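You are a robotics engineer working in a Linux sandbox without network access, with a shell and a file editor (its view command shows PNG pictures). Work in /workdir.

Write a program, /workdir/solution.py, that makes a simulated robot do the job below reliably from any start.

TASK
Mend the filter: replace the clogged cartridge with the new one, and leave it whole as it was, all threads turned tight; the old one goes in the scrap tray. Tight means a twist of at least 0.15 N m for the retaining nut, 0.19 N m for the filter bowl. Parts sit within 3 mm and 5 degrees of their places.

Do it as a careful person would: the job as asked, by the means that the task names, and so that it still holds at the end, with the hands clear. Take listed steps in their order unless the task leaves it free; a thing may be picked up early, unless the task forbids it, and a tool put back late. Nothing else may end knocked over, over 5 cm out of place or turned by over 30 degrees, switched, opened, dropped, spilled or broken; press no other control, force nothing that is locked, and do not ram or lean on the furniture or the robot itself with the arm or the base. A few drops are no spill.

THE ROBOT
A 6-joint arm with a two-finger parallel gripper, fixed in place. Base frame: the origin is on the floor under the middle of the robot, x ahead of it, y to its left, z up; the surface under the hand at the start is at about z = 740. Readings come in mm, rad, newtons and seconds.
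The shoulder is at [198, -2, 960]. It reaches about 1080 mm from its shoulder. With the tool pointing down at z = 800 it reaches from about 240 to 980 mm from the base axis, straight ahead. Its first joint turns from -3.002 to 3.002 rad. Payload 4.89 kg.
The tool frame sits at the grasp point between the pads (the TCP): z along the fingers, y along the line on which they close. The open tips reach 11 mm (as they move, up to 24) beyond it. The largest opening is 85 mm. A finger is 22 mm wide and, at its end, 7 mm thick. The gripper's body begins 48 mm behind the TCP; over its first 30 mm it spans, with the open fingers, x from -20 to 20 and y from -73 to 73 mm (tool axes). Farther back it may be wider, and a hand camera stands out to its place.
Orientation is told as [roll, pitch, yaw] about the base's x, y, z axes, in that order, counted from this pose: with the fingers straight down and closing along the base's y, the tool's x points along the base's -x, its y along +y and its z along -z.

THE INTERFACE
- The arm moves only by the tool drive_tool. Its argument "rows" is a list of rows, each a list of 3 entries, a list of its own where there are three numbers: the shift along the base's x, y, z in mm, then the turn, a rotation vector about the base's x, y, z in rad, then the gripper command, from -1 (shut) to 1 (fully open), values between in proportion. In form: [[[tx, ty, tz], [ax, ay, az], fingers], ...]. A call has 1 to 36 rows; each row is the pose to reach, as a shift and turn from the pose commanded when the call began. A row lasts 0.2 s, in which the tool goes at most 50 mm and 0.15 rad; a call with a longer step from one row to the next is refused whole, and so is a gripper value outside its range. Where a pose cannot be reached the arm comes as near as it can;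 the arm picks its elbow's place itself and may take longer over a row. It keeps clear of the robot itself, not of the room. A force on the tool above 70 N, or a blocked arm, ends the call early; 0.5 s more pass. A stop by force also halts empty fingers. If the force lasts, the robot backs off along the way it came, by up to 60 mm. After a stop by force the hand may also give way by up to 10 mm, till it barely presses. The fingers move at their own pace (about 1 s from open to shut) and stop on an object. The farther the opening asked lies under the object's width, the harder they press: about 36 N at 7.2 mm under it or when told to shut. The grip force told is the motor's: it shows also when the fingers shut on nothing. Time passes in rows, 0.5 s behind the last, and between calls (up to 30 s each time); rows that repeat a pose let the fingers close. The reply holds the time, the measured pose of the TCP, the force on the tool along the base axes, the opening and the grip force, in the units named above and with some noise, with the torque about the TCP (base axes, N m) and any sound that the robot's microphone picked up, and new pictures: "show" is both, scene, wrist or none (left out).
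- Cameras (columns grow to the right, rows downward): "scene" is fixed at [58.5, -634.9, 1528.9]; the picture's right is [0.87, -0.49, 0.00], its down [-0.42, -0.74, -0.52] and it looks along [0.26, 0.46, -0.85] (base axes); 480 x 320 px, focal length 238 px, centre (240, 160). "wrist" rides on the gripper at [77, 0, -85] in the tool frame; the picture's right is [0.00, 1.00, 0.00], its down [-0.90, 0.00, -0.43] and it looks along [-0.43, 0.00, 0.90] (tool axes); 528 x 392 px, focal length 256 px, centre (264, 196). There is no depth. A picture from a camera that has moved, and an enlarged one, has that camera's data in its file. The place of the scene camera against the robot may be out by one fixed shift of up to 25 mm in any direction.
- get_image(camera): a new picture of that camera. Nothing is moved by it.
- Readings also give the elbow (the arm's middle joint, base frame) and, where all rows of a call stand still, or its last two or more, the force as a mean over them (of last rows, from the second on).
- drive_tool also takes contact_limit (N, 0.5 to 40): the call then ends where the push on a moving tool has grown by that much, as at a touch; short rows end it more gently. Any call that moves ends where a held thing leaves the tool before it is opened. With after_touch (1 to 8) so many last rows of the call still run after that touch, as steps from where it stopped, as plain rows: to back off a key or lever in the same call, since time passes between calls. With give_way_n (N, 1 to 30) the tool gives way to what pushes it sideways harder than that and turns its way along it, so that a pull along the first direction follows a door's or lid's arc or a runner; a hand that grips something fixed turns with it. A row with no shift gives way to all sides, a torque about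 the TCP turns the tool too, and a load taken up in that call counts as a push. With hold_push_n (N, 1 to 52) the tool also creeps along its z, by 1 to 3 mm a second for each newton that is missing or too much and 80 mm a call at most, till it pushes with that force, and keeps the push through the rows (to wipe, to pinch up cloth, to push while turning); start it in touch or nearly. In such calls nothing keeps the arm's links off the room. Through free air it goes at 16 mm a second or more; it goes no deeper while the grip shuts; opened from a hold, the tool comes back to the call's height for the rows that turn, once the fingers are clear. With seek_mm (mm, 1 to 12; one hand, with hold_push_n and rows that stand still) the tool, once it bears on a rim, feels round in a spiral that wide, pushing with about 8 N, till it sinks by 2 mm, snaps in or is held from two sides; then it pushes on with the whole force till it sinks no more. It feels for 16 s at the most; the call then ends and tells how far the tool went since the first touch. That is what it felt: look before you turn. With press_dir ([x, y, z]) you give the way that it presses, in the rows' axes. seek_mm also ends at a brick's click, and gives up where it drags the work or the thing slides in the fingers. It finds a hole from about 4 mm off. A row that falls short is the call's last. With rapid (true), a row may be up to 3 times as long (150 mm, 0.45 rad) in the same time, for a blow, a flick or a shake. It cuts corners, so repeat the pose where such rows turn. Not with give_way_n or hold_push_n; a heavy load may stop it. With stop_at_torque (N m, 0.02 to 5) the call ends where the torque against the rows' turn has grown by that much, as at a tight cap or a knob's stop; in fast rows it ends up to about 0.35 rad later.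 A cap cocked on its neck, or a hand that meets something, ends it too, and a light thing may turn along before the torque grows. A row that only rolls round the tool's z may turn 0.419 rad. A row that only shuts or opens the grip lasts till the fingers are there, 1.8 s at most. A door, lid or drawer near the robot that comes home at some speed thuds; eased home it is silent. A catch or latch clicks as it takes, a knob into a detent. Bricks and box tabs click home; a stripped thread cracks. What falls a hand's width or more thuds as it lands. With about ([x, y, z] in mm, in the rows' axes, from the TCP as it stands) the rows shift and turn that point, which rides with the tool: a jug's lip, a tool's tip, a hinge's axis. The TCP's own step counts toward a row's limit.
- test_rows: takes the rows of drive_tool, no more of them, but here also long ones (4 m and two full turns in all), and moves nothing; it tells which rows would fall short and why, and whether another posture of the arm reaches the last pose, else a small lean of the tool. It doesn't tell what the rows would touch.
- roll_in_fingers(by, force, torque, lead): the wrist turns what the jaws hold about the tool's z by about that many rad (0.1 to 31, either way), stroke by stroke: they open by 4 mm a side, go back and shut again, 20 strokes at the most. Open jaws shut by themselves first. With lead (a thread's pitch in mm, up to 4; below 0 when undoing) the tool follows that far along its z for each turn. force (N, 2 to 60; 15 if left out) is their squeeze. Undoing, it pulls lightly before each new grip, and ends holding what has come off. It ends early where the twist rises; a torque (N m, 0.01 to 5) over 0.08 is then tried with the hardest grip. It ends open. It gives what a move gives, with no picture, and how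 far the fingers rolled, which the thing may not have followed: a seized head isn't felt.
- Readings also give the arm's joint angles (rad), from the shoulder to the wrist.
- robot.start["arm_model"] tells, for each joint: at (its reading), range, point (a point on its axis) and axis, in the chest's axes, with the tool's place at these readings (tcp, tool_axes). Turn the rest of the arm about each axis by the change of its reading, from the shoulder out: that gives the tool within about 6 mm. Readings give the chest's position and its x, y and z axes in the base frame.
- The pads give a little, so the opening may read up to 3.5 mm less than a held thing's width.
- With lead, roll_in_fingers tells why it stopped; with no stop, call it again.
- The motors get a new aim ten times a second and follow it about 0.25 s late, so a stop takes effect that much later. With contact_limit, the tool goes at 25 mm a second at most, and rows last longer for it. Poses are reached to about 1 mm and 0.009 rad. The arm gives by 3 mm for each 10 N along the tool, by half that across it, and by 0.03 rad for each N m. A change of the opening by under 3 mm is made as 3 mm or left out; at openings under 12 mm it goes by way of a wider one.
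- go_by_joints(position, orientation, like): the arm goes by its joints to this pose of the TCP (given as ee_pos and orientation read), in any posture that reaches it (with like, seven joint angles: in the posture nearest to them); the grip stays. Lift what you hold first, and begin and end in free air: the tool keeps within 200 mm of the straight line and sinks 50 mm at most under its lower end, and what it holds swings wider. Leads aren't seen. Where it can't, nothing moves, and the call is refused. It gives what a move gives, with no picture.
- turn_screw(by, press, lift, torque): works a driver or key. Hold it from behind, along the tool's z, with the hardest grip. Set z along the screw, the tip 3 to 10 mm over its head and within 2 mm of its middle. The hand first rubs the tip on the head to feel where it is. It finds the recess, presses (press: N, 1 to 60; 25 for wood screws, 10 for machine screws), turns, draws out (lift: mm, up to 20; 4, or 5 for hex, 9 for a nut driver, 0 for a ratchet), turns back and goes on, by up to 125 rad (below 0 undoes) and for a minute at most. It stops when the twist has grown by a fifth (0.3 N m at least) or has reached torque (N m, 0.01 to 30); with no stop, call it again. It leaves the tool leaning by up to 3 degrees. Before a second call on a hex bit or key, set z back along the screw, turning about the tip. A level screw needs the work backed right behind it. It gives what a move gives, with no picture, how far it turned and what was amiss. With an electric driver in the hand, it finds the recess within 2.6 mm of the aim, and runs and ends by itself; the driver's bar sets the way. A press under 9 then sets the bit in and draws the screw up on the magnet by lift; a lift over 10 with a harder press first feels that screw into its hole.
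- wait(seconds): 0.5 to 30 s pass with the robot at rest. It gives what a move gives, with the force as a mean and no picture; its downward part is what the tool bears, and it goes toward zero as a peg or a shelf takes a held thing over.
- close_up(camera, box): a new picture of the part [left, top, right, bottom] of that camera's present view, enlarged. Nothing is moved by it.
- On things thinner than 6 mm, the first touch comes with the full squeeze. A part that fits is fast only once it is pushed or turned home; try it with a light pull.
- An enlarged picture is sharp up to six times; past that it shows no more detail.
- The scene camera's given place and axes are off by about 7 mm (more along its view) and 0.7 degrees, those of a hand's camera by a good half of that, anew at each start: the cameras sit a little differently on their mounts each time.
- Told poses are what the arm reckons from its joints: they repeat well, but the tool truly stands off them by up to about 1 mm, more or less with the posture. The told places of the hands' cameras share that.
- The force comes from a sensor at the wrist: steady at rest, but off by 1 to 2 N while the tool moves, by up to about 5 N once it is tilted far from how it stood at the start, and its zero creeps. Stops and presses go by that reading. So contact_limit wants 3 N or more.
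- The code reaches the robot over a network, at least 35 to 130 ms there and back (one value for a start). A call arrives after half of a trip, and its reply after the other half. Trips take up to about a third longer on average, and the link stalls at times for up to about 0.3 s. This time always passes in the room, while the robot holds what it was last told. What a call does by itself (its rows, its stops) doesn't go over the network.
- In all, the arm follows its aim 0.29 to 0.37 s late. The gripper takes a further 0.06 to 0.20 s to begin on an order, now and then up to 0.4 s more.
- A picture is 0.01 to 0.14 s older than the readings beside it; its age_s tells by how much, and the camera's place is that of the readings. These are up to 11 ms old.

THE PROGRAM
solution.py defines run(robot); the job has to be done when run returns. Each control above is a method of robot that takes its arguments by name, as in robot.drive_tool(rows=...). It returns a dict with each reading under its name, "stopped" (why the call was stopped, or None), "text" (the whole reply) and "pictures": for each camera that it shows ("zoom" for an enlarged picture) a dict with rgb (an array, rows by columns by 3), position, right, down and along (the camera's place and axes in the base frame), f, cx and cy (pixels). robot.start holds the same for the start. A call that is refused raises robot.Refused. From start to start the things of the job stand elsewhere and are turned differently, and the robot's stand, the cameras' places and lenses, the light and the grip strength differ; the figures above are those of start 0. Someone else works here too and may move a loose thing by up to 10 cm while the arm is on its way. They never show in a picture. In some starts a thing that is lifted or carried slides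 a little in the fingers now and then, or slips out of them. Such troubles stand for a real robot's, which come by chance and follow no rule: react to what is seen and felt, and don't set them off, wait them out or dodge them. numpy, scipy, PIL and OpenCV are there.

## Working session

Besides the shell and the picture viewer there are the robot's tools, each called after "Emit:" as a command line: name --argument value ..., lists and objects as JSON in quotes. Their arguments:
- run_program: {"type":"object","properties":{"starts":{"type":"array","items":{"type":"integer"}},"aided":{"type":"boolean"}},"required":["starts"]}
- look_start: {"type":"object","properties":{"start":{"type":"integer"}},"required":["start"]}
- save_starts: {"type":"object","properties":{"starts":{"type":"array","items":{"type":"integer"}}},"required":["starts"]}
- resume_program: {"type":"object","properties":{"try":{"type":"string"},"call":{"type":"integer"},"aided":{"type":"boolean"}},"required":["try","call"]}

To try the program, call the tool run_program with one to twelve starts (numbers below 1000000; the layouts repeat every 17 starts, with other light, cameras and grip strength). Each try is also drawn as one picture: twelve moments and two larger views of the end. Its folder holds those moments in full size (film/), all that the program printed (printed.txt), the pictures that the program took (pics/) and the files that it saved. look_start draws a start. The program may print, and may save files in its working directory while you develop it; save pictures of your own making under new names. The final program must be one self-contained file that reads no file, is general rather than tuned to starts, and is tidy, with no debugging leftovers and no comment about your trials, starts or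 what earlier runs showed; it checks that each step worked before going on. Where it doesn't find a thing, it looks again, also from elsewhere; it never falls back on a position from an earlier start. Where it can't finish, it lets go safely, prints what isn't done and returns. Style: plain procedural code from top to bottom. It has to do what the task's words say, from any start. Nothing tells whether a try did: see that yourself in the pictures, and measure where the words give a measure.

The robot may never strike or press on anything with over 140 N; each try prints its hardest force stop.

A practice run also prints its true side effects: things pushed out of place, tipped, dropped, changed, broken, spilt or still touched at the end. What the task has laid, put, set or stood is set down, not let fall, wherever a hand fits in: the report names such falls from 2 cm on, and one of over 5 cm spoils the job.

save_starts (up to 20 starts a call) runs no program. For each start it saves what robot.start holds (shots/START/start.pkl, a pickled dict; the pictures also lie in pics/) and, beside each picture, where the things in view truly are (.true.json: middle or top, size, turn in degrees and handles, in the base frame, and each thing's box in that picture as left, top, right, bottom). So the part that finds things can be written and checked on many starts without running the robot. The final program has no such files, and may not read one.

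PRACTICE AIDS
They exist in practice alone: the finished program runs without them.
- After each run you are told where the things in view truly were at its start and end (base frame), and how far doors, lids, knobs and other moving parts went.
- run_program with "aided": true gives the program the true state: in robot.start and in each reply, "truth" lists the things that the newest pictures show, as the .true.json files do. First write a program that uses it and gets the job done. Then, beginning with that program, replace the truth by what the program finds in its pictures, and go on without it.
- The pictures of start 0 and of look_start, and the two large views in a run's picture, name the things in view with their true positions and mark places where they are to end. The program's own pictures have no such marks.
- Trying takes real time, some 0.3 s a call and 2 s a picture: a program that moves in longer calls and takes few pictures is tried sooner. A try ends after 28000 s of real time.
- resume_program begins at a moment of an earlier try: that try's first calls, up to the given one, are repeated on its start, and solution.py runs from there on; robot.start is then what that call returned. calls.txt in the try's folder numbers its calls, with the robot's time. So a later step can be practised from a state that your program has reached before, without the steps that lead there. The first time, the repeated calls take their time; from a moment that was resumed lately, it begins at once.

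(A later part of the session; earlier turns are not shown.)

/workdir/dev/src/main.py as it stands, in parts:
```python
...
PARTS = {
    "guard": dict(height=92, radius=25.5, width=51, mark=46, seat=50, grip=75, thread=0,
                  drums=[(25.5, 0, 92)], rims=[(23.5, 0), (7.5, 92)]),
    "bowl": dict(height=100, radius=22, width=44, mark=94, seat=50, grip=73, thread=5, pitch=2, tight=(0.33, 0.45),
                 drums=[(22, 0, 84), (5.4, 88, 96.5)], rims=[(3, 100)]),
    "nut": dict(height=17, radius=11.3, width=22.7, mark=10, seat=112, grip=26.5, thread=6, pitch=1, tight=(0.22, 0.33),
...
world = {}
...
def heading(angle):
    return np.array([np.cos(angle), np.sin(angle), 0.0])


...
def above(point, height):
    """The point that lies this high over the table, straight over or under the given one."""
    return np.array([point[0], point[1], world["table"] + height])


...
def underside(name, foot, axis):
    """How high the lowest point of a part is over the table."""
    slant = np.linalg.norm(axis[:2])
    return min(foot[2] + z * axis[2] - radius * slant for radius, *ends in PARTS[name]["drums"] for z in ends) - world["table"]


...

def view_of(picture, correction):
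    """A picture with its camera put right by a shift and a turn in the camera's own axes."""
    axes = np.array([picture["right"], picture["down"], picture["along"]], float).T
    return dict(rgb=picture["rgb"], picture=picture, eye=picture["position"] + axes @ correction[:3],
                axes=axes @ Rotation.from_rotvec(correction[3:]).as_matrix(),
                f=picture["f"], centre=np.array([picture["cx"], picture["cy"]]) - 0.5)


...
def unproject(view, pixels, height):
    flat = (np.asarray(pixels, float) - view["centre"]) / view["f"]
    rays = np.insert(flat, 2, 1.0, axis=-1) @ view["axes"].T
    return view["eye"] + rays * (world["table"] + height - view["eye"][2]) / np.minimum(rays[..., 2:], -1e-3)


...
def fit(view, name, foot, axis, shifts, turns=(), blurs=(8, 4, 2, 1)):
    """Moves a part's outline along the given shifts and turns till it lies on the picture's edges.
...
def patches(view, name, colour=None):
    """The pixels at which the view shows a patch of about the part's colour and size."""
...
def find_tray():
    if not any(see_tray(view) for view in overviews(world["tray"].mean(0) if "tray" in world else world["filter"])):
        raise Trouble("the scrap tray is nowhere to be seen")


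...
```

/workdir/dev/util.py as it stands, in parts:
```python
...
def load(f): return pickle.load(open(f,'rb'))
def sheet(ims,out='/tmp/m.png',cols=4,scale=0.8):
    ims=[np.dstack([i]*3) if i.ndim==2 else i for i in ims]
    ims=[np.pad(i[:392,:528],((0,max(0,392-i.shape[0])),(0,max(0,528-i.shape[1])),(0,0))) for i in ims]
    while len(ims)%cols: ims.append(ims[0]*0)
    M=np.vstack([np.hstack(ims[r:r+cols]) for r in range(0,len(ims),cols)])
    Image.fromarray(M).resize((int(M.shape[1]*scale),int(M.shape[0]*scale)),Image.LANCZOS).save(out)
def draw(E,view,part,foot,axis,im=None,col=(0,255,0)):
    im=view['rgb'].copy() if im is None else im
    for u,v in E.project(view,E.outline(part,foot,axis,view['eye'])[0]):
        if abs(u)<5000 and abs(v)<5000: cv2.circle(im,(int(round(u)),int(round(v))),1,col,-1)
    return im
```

```bash
cd /workdir; sed -n 4085,4228p runs/022_start14/log.txt | grep -v "< fit.*(0\.[0-4]" | cut -c1-190; cat dev/util.py
```

```text
             < fit nut (0.69,[ 386.55 -477.61  751.17],[0.97 0.23 0.09])
             < shows_colour  True
             < fit nut (0.50,[ 405.4  -488.23  707.49],[-0.21  0.27  0.94])
             < fit nut (0.54,[ 402.42 -493.36  727.91],[-0.05  0.96 -0.28])
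             < fit nut (0.60,[ 405.32 -488.68  710.44],[-0.2   0.96 -0.22])
             < fit nut (0.60,[ 405.33 -488.69  710.41],[-0.2   0.96 -0.22])
             < fit nut (0.53,[ 402.63 -471.7   759.19],[-0.94 -0.27 -0.21])
             < fit nut (0.56,[ 399.81 -473.57  710.37],[ 0.41 -0.85  0.33])
             < fit nut (0.56,[ 400.1  -473.83  709.23],[ 0.4  -0.85  0.33])
             < fit nut (0.57,[ 383.85 -454.03  806.34],[ 0.18 -0.94  0.31])
           < resting_pose  ([ 386.55 -477.61  751.17],[0.97 0.23 0.09])
         < examine  True
       > turning_place nut
       < turning_place  ([ 394.46 -474.45  765.7 ],-2.93)
       > turn_over nut -2.91
 979     drive n18 t3326.9 p[406.8, -473.8, 916.0] o[0.003, -0.002, -2.909] F[0.3, 0.5, -0.8] Tz0.01 w40.5 g0.0   
 980     drive n7 t3329.1 p[407.0, -473.7, 915.6] o[0.004, -0.52, -2.904] F[-1.7, 0.4, -0.9] Tz0.07 w40.5 g0.0   
 981       drive n24 t3334.7 p[407.3, -474.1, 820.0] o[0.0, -0.524, -2.908] F[-1.6, 0.6, -0.7] Tz0.1 w40.5 g0.0 {'contact_limit': 4}  
 982       drive n15 t3338.5 p[407.0, -473.2, 767.7] o[0.0, -0.524, -2.908] F[-1.9, 0.6, -0.4] Tz0.13 w40.5 g0.0 {'contact_limit': 4}  
 983     drive n3 t3340.3 p[407.0, -473.2, 767.7] o[0.0, -0.524, -2.908] F[-1.9, 0.7, -0.2] Tz0.12 w22.7 g31.7   
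 984     drive n11 t3343.3 p[406.9, -473.1, 783.4] o[0.0, -0.524, -2.908] F[-1.7, 0.7, -1.4] Tz0.07 w22.7 g31.7 {'contact_limit': 15}  
 985     drive n4 t3344.8 p[379.2, -480.1, 840.5] o[0.0, -0.524, -2.908] F[-1.5, 0.8, -0.7] Tz0.09 w22.7 g32.1   
 986     drive n15 t3348.6 p[379.3, -480.2, 840.2] o[0.002, 1.047, -2.902] F[4.3, 1.6, -0.5] Tz-0.07 w22.7 g31.6   
         > lower_and_let_go 21.00
 987         drive n14 t3352.6 p[379.5, -480.2, 773.6] o[0.002, 1.047, -2.901] F[4.0, 1.8, -0.5] Tz-0.07 w22.7 g31.2 {'contact_limit': 4}  
 988         drive n19 t3355.0 p[379.5, -480.4, 761.5] o[0.002, 1.047, -2.902] F[3.8, 1.4, 0.9] Tz-0.04 w22.7 g31.9 {'contact_limit': 4} stopped in row 9: the force on the tool changed by as
           < feel_down  20.80
 989       drive n3 t3356.6 p[379.6, -480.3, 761.6] o[0.002, 1.047, -2.902] F[3.3, 1.2, -0.1] Tz-0.03 w38.9 g0.1   
 990       drive n7 t3358.8 p[379.2, -480.2, 915.7] o[0.002, 1.047, -2.902] F[4.1, 1.4, -0.5] Tz-0.06 w38.9 g0.1   
         < lower_and_let_go  True
       > free_hand 
       > find nut
         > examine nut [ 394.79 -475.64  749.2 ]
 991       drive n24 t3364.4 p[395.0, -476.1, 916.2] o[0.0, 0.004, -0.877] F[-0.3, 0.1, -1.0] Tz0.01 w85.3 g0.0   
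 992       drive n2 t3365.5 p[394.9, -476.2, 916.3] o[0.0, 0.004, -0.878] F[-0.5, -0.1, -0.9] Tz0.01 w85.3 g0.0   
 993       get_image 
           > resting_pose view [270.21 160.94] nut
 994         close_up [225, 128, 317, 196]
             < fit nut (0.85,[ 394.63 -475.92  740.7 ],[0. 0. 1.])
             < shows_colour  True
             < fit nut (0.55,[ 395.6  -476.91  757.7 ],[ 0.  0. -1.])
           < resting_pose  ([ 394.63 -475.92  740.7 ],[0. 0. 1.])
         < examine  True
 995 get_image 
     > stand_up guard
       > find guard
         > examine guard [ 440.02 -579.87  786.7 ]
 996       drive n5 t3368.0 p[439.9, -580.4, 932.9] o[0.006, -0.002, -0.918] F[-0.2, 0.6, -1.1] Tz-0.01 w85.3 g0.0   
 997       get_image 
           > resting_pose view [270.29 174.54] guard
 998         close_up [186, 112, 357, 239]
             < fit guard (0.83,[ 439.94 -580.26  740.7 ],[0. 0. 1.])
             < shows_colour  True
             < fit guard (0.59,[ 440.01 -580.34  832.7 ],[ 0.  0. -1.])
           < resting_pose  ([ 439.94 -580.26  740.7 ],[0. 0. 1.])
         < examine  True
     > pick_up guard
       < roomiest_yaw  -0.92
 999   drive n3 t3370.0 p[439.9, -580.4, 915.4] o[0.006, -0.002, -0.918] F[0.2, 0.1, 0.0] Tz0.02 w69.1 g0.0   
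1000     drive n19 t3375.2 p[440.0, -580.5, 815.9] o[0.006, -0.002, -0.918] F[0.6, 0.6, -0.8] Tz0.03 w69.1 g0.1 {'contact_limit': 4}  
       > offset_from_grip guard
1001     close_up [133, 148, 426, 366]
         < fit guard (0.80,[ 440.24 -580.01  740.9 ],[-0.01 -0.    1.  ])
       < offset_from_grip  [-0.2   0.34 -0.  ]
1002   drive n3 t3376.9 p[440.1, -580.5, 815.9] o[0.006, -0.002, -0.918] F[0.4, 0.6, -0.6] Tz0.03 w69.1 g0.1   
1003   drive n3 t3378.8 p[440.1, -580.5, 816.1] o[0.004, -0.002, -0.918] F[0.2, 0.5, -0.5] Tz0.03 w50.8 g31.1   
1004   drive n11 t3381.8 p[440.1, -581.1, 831.5] o[0.006, -0.002, -0.918] F[-0.5, 0.2, -1.3] Tz0.0 w50.8 g31.5 {'contact_limit': 15}  
1005 drive n11 t3384.9 p[439.6, -580.6, 964.9] o[-0.002, 0.003, -0.918] F[0.3, 0.2, -1.7] Tz0.0 w50.8 g30.7   
1006 drive n14 t3388.5 p[396.5, -467.3, 964.7] o[0.0, 0.0, 0.567] F[0.1, 0.2, -1.4] Tz0.01 w50.8 g31.2   
1007 drive n9 t3391.1 p[396.7, -467.8, 964.9] o[-0.002, 0.902, 0.567] F[-3.5, 1.3, -2.0] Tz0.34 w50.8 g31.3   
1008 drive n6 t3393.0 p[396.3, -467.4, 840.2] o[-0.002, 0.902, 0.567] F[-3.0, 1.1, -2.4] Tz0.31 w50.8 g31.0   
1009 drive n3 t3394.8 p[396.3, -467.4, 840.2] o[-0.002, 0.902, 0.567] F[-3.1, 1.2, -1.9] Tz0.32 w66.7 g0.0   
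1010 drive n5 t3396.6 p[396.7, -467.5, 915.4] o[-0.002, 0.902, 0.567] F[-2.9, 1.5, -1.6] Tz0.31 w66.7 g0.0   
1011 drive n20 t3401.4 p[397.0, -467.5, 990.7] o[0.004, 0.0, -0.864] F[0.5, 0.5, -0.8] Tz0.01 w66.7 g0.0   
1012 get_image 
     > free_hand 
     > stand_up guard
       > find guard
1013     drive n5 t3403.3 p[397.0, -467.5, 1100.6] o[0.004, 0.0, -0.864] F[0.7, 0.5, -0.9] Tz0.0 w85.3 g0.0   
1014     get_image 
1015     drive n5 t3405.2 p[500.6, -439.3, 1100.5] o[0.0, 0.002, -0.721] F[0.0, 0.5, -0.4] Tz0.01 w85.3 g0.1   
1016     get_image 
         > examine guard [ 376.54 -341.64  766.2 ]
1017       drive n8 t3407.7 p[376.9, -341.8, 932.8] o[0.0, 0.0, -0.736] F[0.4, 0.7, -0.4] Tz0.02 w85.3 g0.0   
1018       get_image 
           > resting_pose view [252.06 129.96] guard
1019         close_up [161, 62, 345, 199]
1020         close_up [136, 44, 370, 218]
             < fit guard (0.86,[ 301.6 -350.4  766.2],[0.95 0.33 0.  ])
             < shows_colour  True
             < fit guard (0.86,[ 301.6  -350.41  766.2 ],[0.95 0.33 0.  ])
             < fit guard (0.86,[ 388.61 -320.51  766.2 ],[-0.95 -0.32  0.  ])
             < shows_colour  True
             < fit guard (0.86,[ 388.61 -320.51  766.2 ],[-0.95 -0.32  0.  ])
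             < fit guard (0.86,[ 388.6 -320.5  766.2],[-0.95 -0.32  0.  ])
             < fit guard (0.86,[ 301.6  -350.41  766.2 ],[0.95 0.33 0.  ])
           < resting_pose  ([ 388.61 -320.51  766.2 ],[-0.95 -0.32  0.  ])
         < examine  False
1021     drive n11 t3413.3 p[276.1, -607.0, 1100.9] o[0.003, 0.002, -1.143] F[0.0, 0.9, -0.1] Tz-0.01 w85.3 g0.1   
1022     get_image 
1023     drive n7 t3415.9 p[398.2, -762.2, 1100.0] o[0.0, -0.002, -1.087] F[0.5, 0.6, -0.1] Tz0.01 w85.3 g0.1   
1024     get_image 
1025     drive n9 t3418.7 p[615.3, -602.7, 1101.0] o[0.0, 0.003, -0.773] F[0.5, 0.4, -0.4] Tz0.01 w85.3 g0.0   
1026     get_image 
1027     drive n11 t3421.8 p[396.5, -467.8, 1100.7] o[0.0, -0.003, 0.335] F[-0.5, 0.5, -0.8] Tz0.03 w85.3 g0.0   
1028     get_image 
1029     drive n5 t3423.7 p[501.1, -439.9, 1100.5] o[0.0, 0.0, 0.478] F[0.3, 0.7, -0.8] Tz0.01 w85.3 g0.0   
1030     get_image 
1031     drive n10 t3426.6 p[275.5, -607.5, 1100.5] o[-0.001, 0.002, 0.057] F[0.2, 1.0, -0.4] Tz0.0 w85.3 g0.1   
1032     get_image 
1033     drive n7 t3429.2 p[397.7, -762.2, 1099.9] o[-0.007, -0.003, 0.11] F[-0.2, 0.6, -0.8] Tz0.02 w85.3 g0.1   
1034     get_image 
1035     drive n9 t3432.1 p[615.0, -602.5, 1100.9] o[-0.002, 0.0, 0.421] F[0.3, 0.5, -0.4] Tz0.0 w85.3 g0.0   
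1036     get_image 
       ! find Trouble('the guard is nowhere to be seen')
     ! stand_up Trouble('the guard is nowhere to be seen')
import pickle, numpy as np, cv2
from PIL import Image
np.set_printoptions(precision=2,suppress=True,linewidth=170)
def load(f): return pickle.load(open(f,'rb'))
def sheet(ims,out='/tmp/m.png',cols=4,scale=0.8):
    ims=[np.dstack([i]*3) if i.ndim==2 else i for i in ims]
    ims=[np.pad(i[:392,:528],((0,max(0,392-i.shape[0])),(0,max(0,528-i.shape[1])),(0,0))) for i in ims]
    while len(ims)%cols: ims.append(ims[0]*0)
    M=np.vstack([np.hstack(ims[r:r+cols]) for r in range(0,len(ims),cols)])
    Image.fromarray(M).resize((int(M.shape[1]*scale),int(M.shape[0]*scale)),Image.LANCZOS).save(out)
def draw(E,view,part,foot,axis,im=None,col=(0,255,0)):
    im=view['rgb'].copy() if im is None else im
    for u,v in E.project(view,E.outline(part,foot,axis,view['eye'])[0]):
        if abs(u)<5000 and abs(v)<5000: cv2.circle(im,(int(round(u)),int(round(v))),1,col,-1)
    return im
```

```bash
cd /workdir/dev; cat > t_see.py <<'E'
import sys
from util import *
run=sys.argv[1]
ims=[]
for n in sys.argv[2:]:
    d=load(f'/workdir/runs/{run}/p{int(n):04d}.pkl'); im=d['pic']['rgb'].copy()
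    cv2.putText(im,n,(5,20),0,0.7,(255,255,255),2); ims.append(im)
    print(n,[(t['name'],t['centre'],t['tilt']) for t in d['truth'] or [] if 'centre' in t and t['name'] not in('leaflet','scrap tray')])
sheet(ims)
E
python3 t_see.py 022_start14 762 766 767 783 784 993 994 1012 1014 1018 1020 1016 | cut -c1-250; ls ../runs/022_start14/p0[789]*.pkl | tr '\n' ' ' | sed 's#../runs/022_start14/p##g;s/.pkl//g'
```

```text
762 []
766 []
767 []
783 []
784 []
993 []
994 []
1012 []
1014 []
1018 []
1020 []
1016 []
0707 0708 0709 0725 0726 0727 0742 0743 0744 0746 0747 0751 0762 0764 0766 0767 0768 0783 0784 0785 0794 0795 0796 0811 0812 0813 0829 0830 0831 0833 0835 0836 0837 0839 0841 0842 0843 0845 0847 0848 0849 0851 0853 0855 0857 0858 0859 0861 0863 0864 0865 0867 0869 0870 0871 0873 0875 0876 0877 0879 0881 0882 0883 0885 0886 0887 0889 0891 0892 0893 0895 0897 0898 0899 0901 0903 0904 0905 0907 0909 0911 0913 0914 0915 0917 0919 0920 0921 0923 0925 0926 0927 0929 0931 0932 0933 0935 0937 0938 0939 0941 0942 0943 0945 0947 0948 0949 0951 0953 0954 0955 0957 0959 0960 0961 0963 0965 0967 0969 0970 0971 0973 0975 0976 0977 0993 0994 0995 0997 0998 
```

View /tmp/m.png

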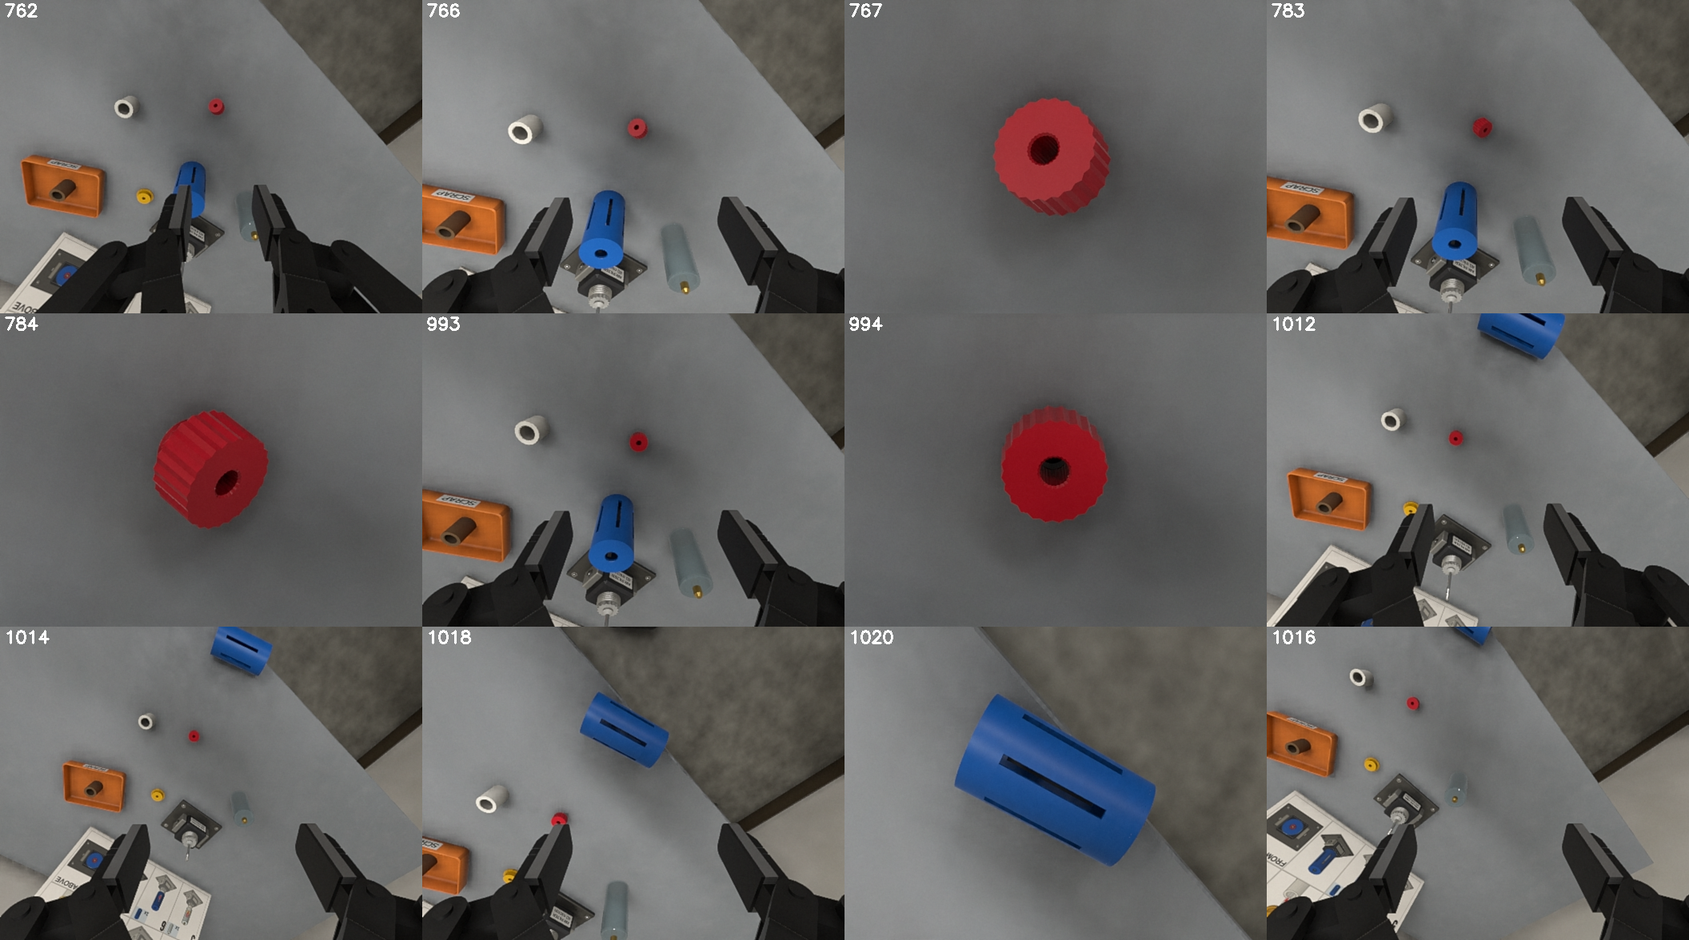

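```bash
cd /workdir/dev; cat ed.py; head -20 t_zoom.py; cat > t_nut.py <<'E'
import sys; sys.path.insert(0,'src')
import main as E
from util import *
run='022_start14'
ims=[]
for n,w,slants in ((768,766,(40,)),(785,783,(90,)),(785,783,(70,)),(796,794,(90,40)),(813,811,(90,40)),(831,829,(90,40)),(977,975,(90,40))):
    d=load(f'/workdir/runs/{run}/p{n:04d}.pkl'); E.world.update(d['world'])
    view=E.view_of(d['pic'],E.world['correction']); wide=E.view_of(load(f'/workdir/runs/{run}/p{w:04d}.pkl')['pic'],E.world['correction'])
    px=E.patches(wide,'nut')[0]; res=[]
    for s in np.radians(slants):
      for a in np.arange(0,6.28,np.pi/6):
        axis=np.cos(s)*E.UP+np.sin(s)*E.heading(a)
        h=-E.underside('nut',E.above([0,0],0),axis)
        foot=E.unproject(wide,px,h+axis[2]*10)-axis*10
        res.append(E.fit(view,'nut',foot,axis,np.eye(3)[:2],[E.UP],blurs=(16,8,4,2,1)))
    res.sort(key=lambda r:-r[0]); print(n,[(round(r[0],2),r[2]) for r in res[:4]])
    ims.append(draw(E,view,E.PARTS['nut'],*res[0][1:]))
sheet(ims)
E
python3 t_nut.py
```

```text
class Ed:
    def __init__(s,f='/workdir/dev/src/main.py'): s.f=f; s.s=open(f).read()
    def rep(s,a,b,n=1):
        assert s.s.count(a)==n,(a,s.s.count(a)); s.s=s.s.replace(a,b)
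    def cut(s,start,end,new):
        i=s.s.index(start); j=s.s.index(end,i); s.s=s.s[:i]+new+s.s[j:]
    def save(s): open(s.f,'w').write(s.s)
import sys,glob,json; sys.path.insert(0,'src')
import main as E
from util import *
TRUE = {'guard': 'bowl guard', 'bowl': 'filter bowl', 'nut': 'retaining nut', 'baffle': 'baffle', 'old cartridge': 'clogged cartridge', 'new cartridge': 'cartridge'}
acc={};ims=[]
for run in sorted(sum([glob.glob(f'../runs/{a}_*') for a in sys.argv[1:]],[])):
    L=open(run+'/log.txt').read().split('\n')
    for i,l in enumerate(L):
        if 'close_up' in l and ('> offset_from' in L[i-1] or '> resting' in L[i-1] or any('> height_on' in x for x in L[i-4:i])):
            ctx=[x for x in L[i-6:i] if '> ' in x][-1].split('> ')[1]
            name=[n for n in TRUE if ctx.strip().endswith(n)]
            if not name: continue
            name=name[0]
            d=load(f'{run}/p{int(l.split()[0]):04d}.pkl'); E.world.update(d['world'])
            T=[t for t in d['truth'] or [] if t['name']==TRUE[name] and 'centre' in t]
            if not T or T[0]['tilt']>3: continue
            v=E.view_of(d['pic'],E.world['correction']); p=E.PARTS[name]
            foot=np.array(T[0]['centre'])-E.UP*p['height']/2
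            shape=dict(drums=p["drums"][1:], rims=[]) if name == "bowl" else p
            hull=cv2.convexHull(np.int32(E.project(v,E.outline(shape,foot,E.UP,v['eye'])[0])))
768 [(np.float64(0.89), array([-0.6 ,  0.23,  0.77])), (np.float64(0.88), array([-0.6 ,  0.23,  0.77])), (np.float64(0.88), array([-0.6 ,  0.23,  0.77])), (np.float64(0.88), array([-0.6 ,  0.23,  0.77]))]
785 [(np.float64(0.56), array([-0.84, -0.54,  0.  ])), (np.float64(0.56), array([-0.84, -0.54,  0.  ])), (np.float64(0.39), array([-0.53, -0.85,  0.  ])), (np.float64(0.38), array([-1.  , -0.09,  0.  ]))]
785 [(np.float64(0.59), array([-0.94,  0.03,  0.34])), (np.float64(0.59), array([-0.94,  0.03,  0.34])), (np.float64(0.59), array([-0.94,  0.03,  0.34])), (np.float64(0.49), array([-0.07,  0.94,  0.34]))]
796 [(np.float64(0.68), array([-0.72, -0.69,  0.  ])), (np.float64(0.67), array([-0.72, -0.7 ,  0.  ])), (np.float64(0.56), array([0.69, 0.73, 0.  ])), (np.float64(0.56), array([0.69, 0.73, 0.  ]))]
813 [(np.float64(0.64), array([-0.98, -0.22,  0.  ])), (np.float64(0.63), array([-0.98, -0.22,  0.  ])), (np.float64(0.63), array([-0.98, -0.22,  0.  ])), (np.float64(0.48), array([ 0.17, -0.62,  0.77]))]
831 [(np.float64(0.49), array([0.98, 0.21, 0.  ])), (np.float64(0.48), array([-0.64,  0.04,  0.77])), (np.float64(0.48), array([0.98, 0.21, 0.  ])), (np.float64(0.47), array([-0.64,  0.05,  0.77]))]
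977 [(np.float64(0.53), array([-0.64,  0.07,  0.77])), (np.float64(0.49), array([-0.64,  0.05,  0.77])), (np.float64(0.49), array([0.98, 0.22, 0.  ])), (np.float64(0.49), array([0.98, 0.22, 0.  ]))]
```

View /tmp/m.png

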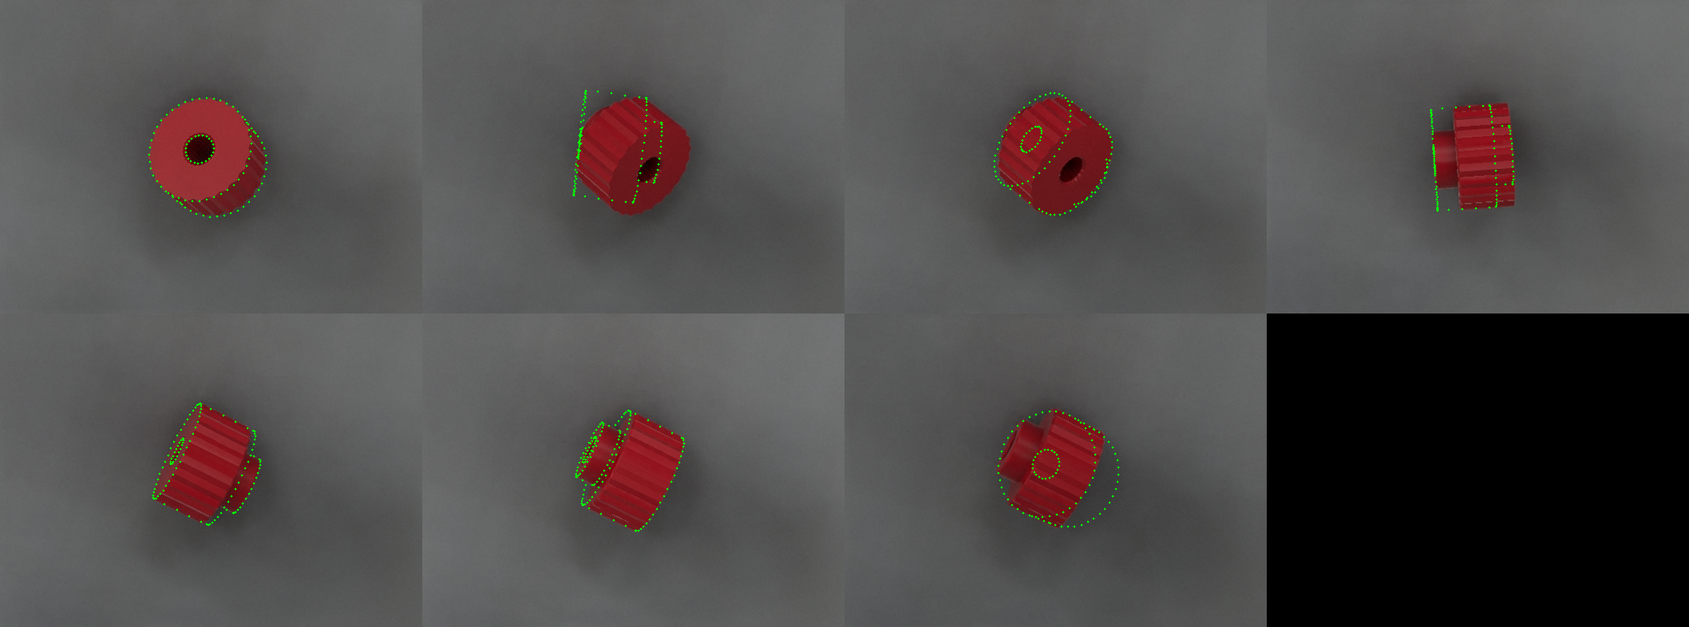

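```bash
cd /workdir/dev; cat > t_nut.py <<'E'
import sys; sys.path.insert(0,'src')
import main as E
from util import *
from scipy.linalg import null_space
run='022_start14'
C=[]
for n,w,s,a in ((768,766,42,np.arctan2(.23,-.6)),(785,783,42,None),(796,794,90,np.arctan2(.73,.69)),(813,811,90,np.arctan2(-.22,-.98)),(831,829,90,np.arctan2(.22,.98)),(977,975,90,np.arctan2(.22,.98))):
    d=load(f'/workdir/runs/{run}/p{n:04d}.pkl'); E.world.update(d['world'])
    view=E.view_of(d['pic'],E.world['correction']); wide=E.view_of(load(f'/workdir/runs/{run}/p{w:04d}.pkl')['pic'],E.world['correction'])
    px=E.patches(wide,'nut')[0]; res=[];s=np.radians(s)
    for b in ([a] if a is not None else np.arange(0,6.28,.5)):
        axis=np.cos(s)*E.UP+np.sin(s)*E.heading(b)
        h=-E.underside('nut',E.above([0,0],0),axis)
        foot=E.unproject(wide,px,h+axis[2]*10)-axis*10
        res.append(E.fit(view,'nut',foot,axis,np.eye(3)[:2],[E.UP],blurs=(16,8,4,2,1)))
    C.append((view,*max(res,key=lambda r:r[0])[1:]))
best=[]
for rc in (6,6.5):
  for lc in (4,4.5,5,5.5):
    for H in (16,16.5,17):
        E.PARTS['nut'].update(drums=[(rc,0,lc),(11.3,lc,H)],rims=[(3.1,0),(3.1,H)])
        R=[E.fit(v,'nut',f,a,np.eye(3)[:2],null_space([a]).T,blurs=(4,2,1)) for v,f,a in C]
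        best.append((np.mean([r[0] for r in R]),rc,lc,H,[round(r[0],2) for r in R],[round(np.degrees(np.arccos(r[2][2]))) for r in R],R))
best.sort(key=lambda b:-b[0])
for b in best[:6]: print(np.round(b[:4],2),np.array(b[4]),b[5])
_,rc,lc,H,_,_,R=best[0]
E.PARTS['nut'].update(drums=[(rc,0,lc),(11.3,lc,H)],rims=[(3.1,0),(3.1,H)])
sheet([draw(E,c[0],E.PARTS['nut'],*r[1:]) for c,r in zip(C,R)],cols=3,scale=1)
E
python3 t_nut.py
```

```text
[ 0.82  6.5   5.   16.5 ] [0.93 0.93 0.97 0.77 0.67 0.67] [42, 43, 91, 90, 90, 90]
[ 0.82  6.5   5.   17.  ] [0.92 0.89 0.98 0.8  0.66 0.67] [41, 42, 90, 90, 89, 89]
[ 0.82  6.    5.   16.5 ] [0.93 0.93 0.99 0.77 0.64 0.65] [42, 43, 91, 90, 90, 90]
[ 0.82  6.    5.   17.  ] [0.92 0.9  0.99 0.8  0.65 0.65] [41, 43, 90, 90, 89, 89]
[ 0.81  6.5   4.5  16.5 ] [0.93 0.93 0.98 0.75 0.64 0.64] [41, 43, 90, 90, 89, 89]
[ 0.81  6.    4.5  16.5 ] [0.93 0.9  0.99 0.76 0.67 0.62] [41, 43, 90, 90, 89, 89]
```

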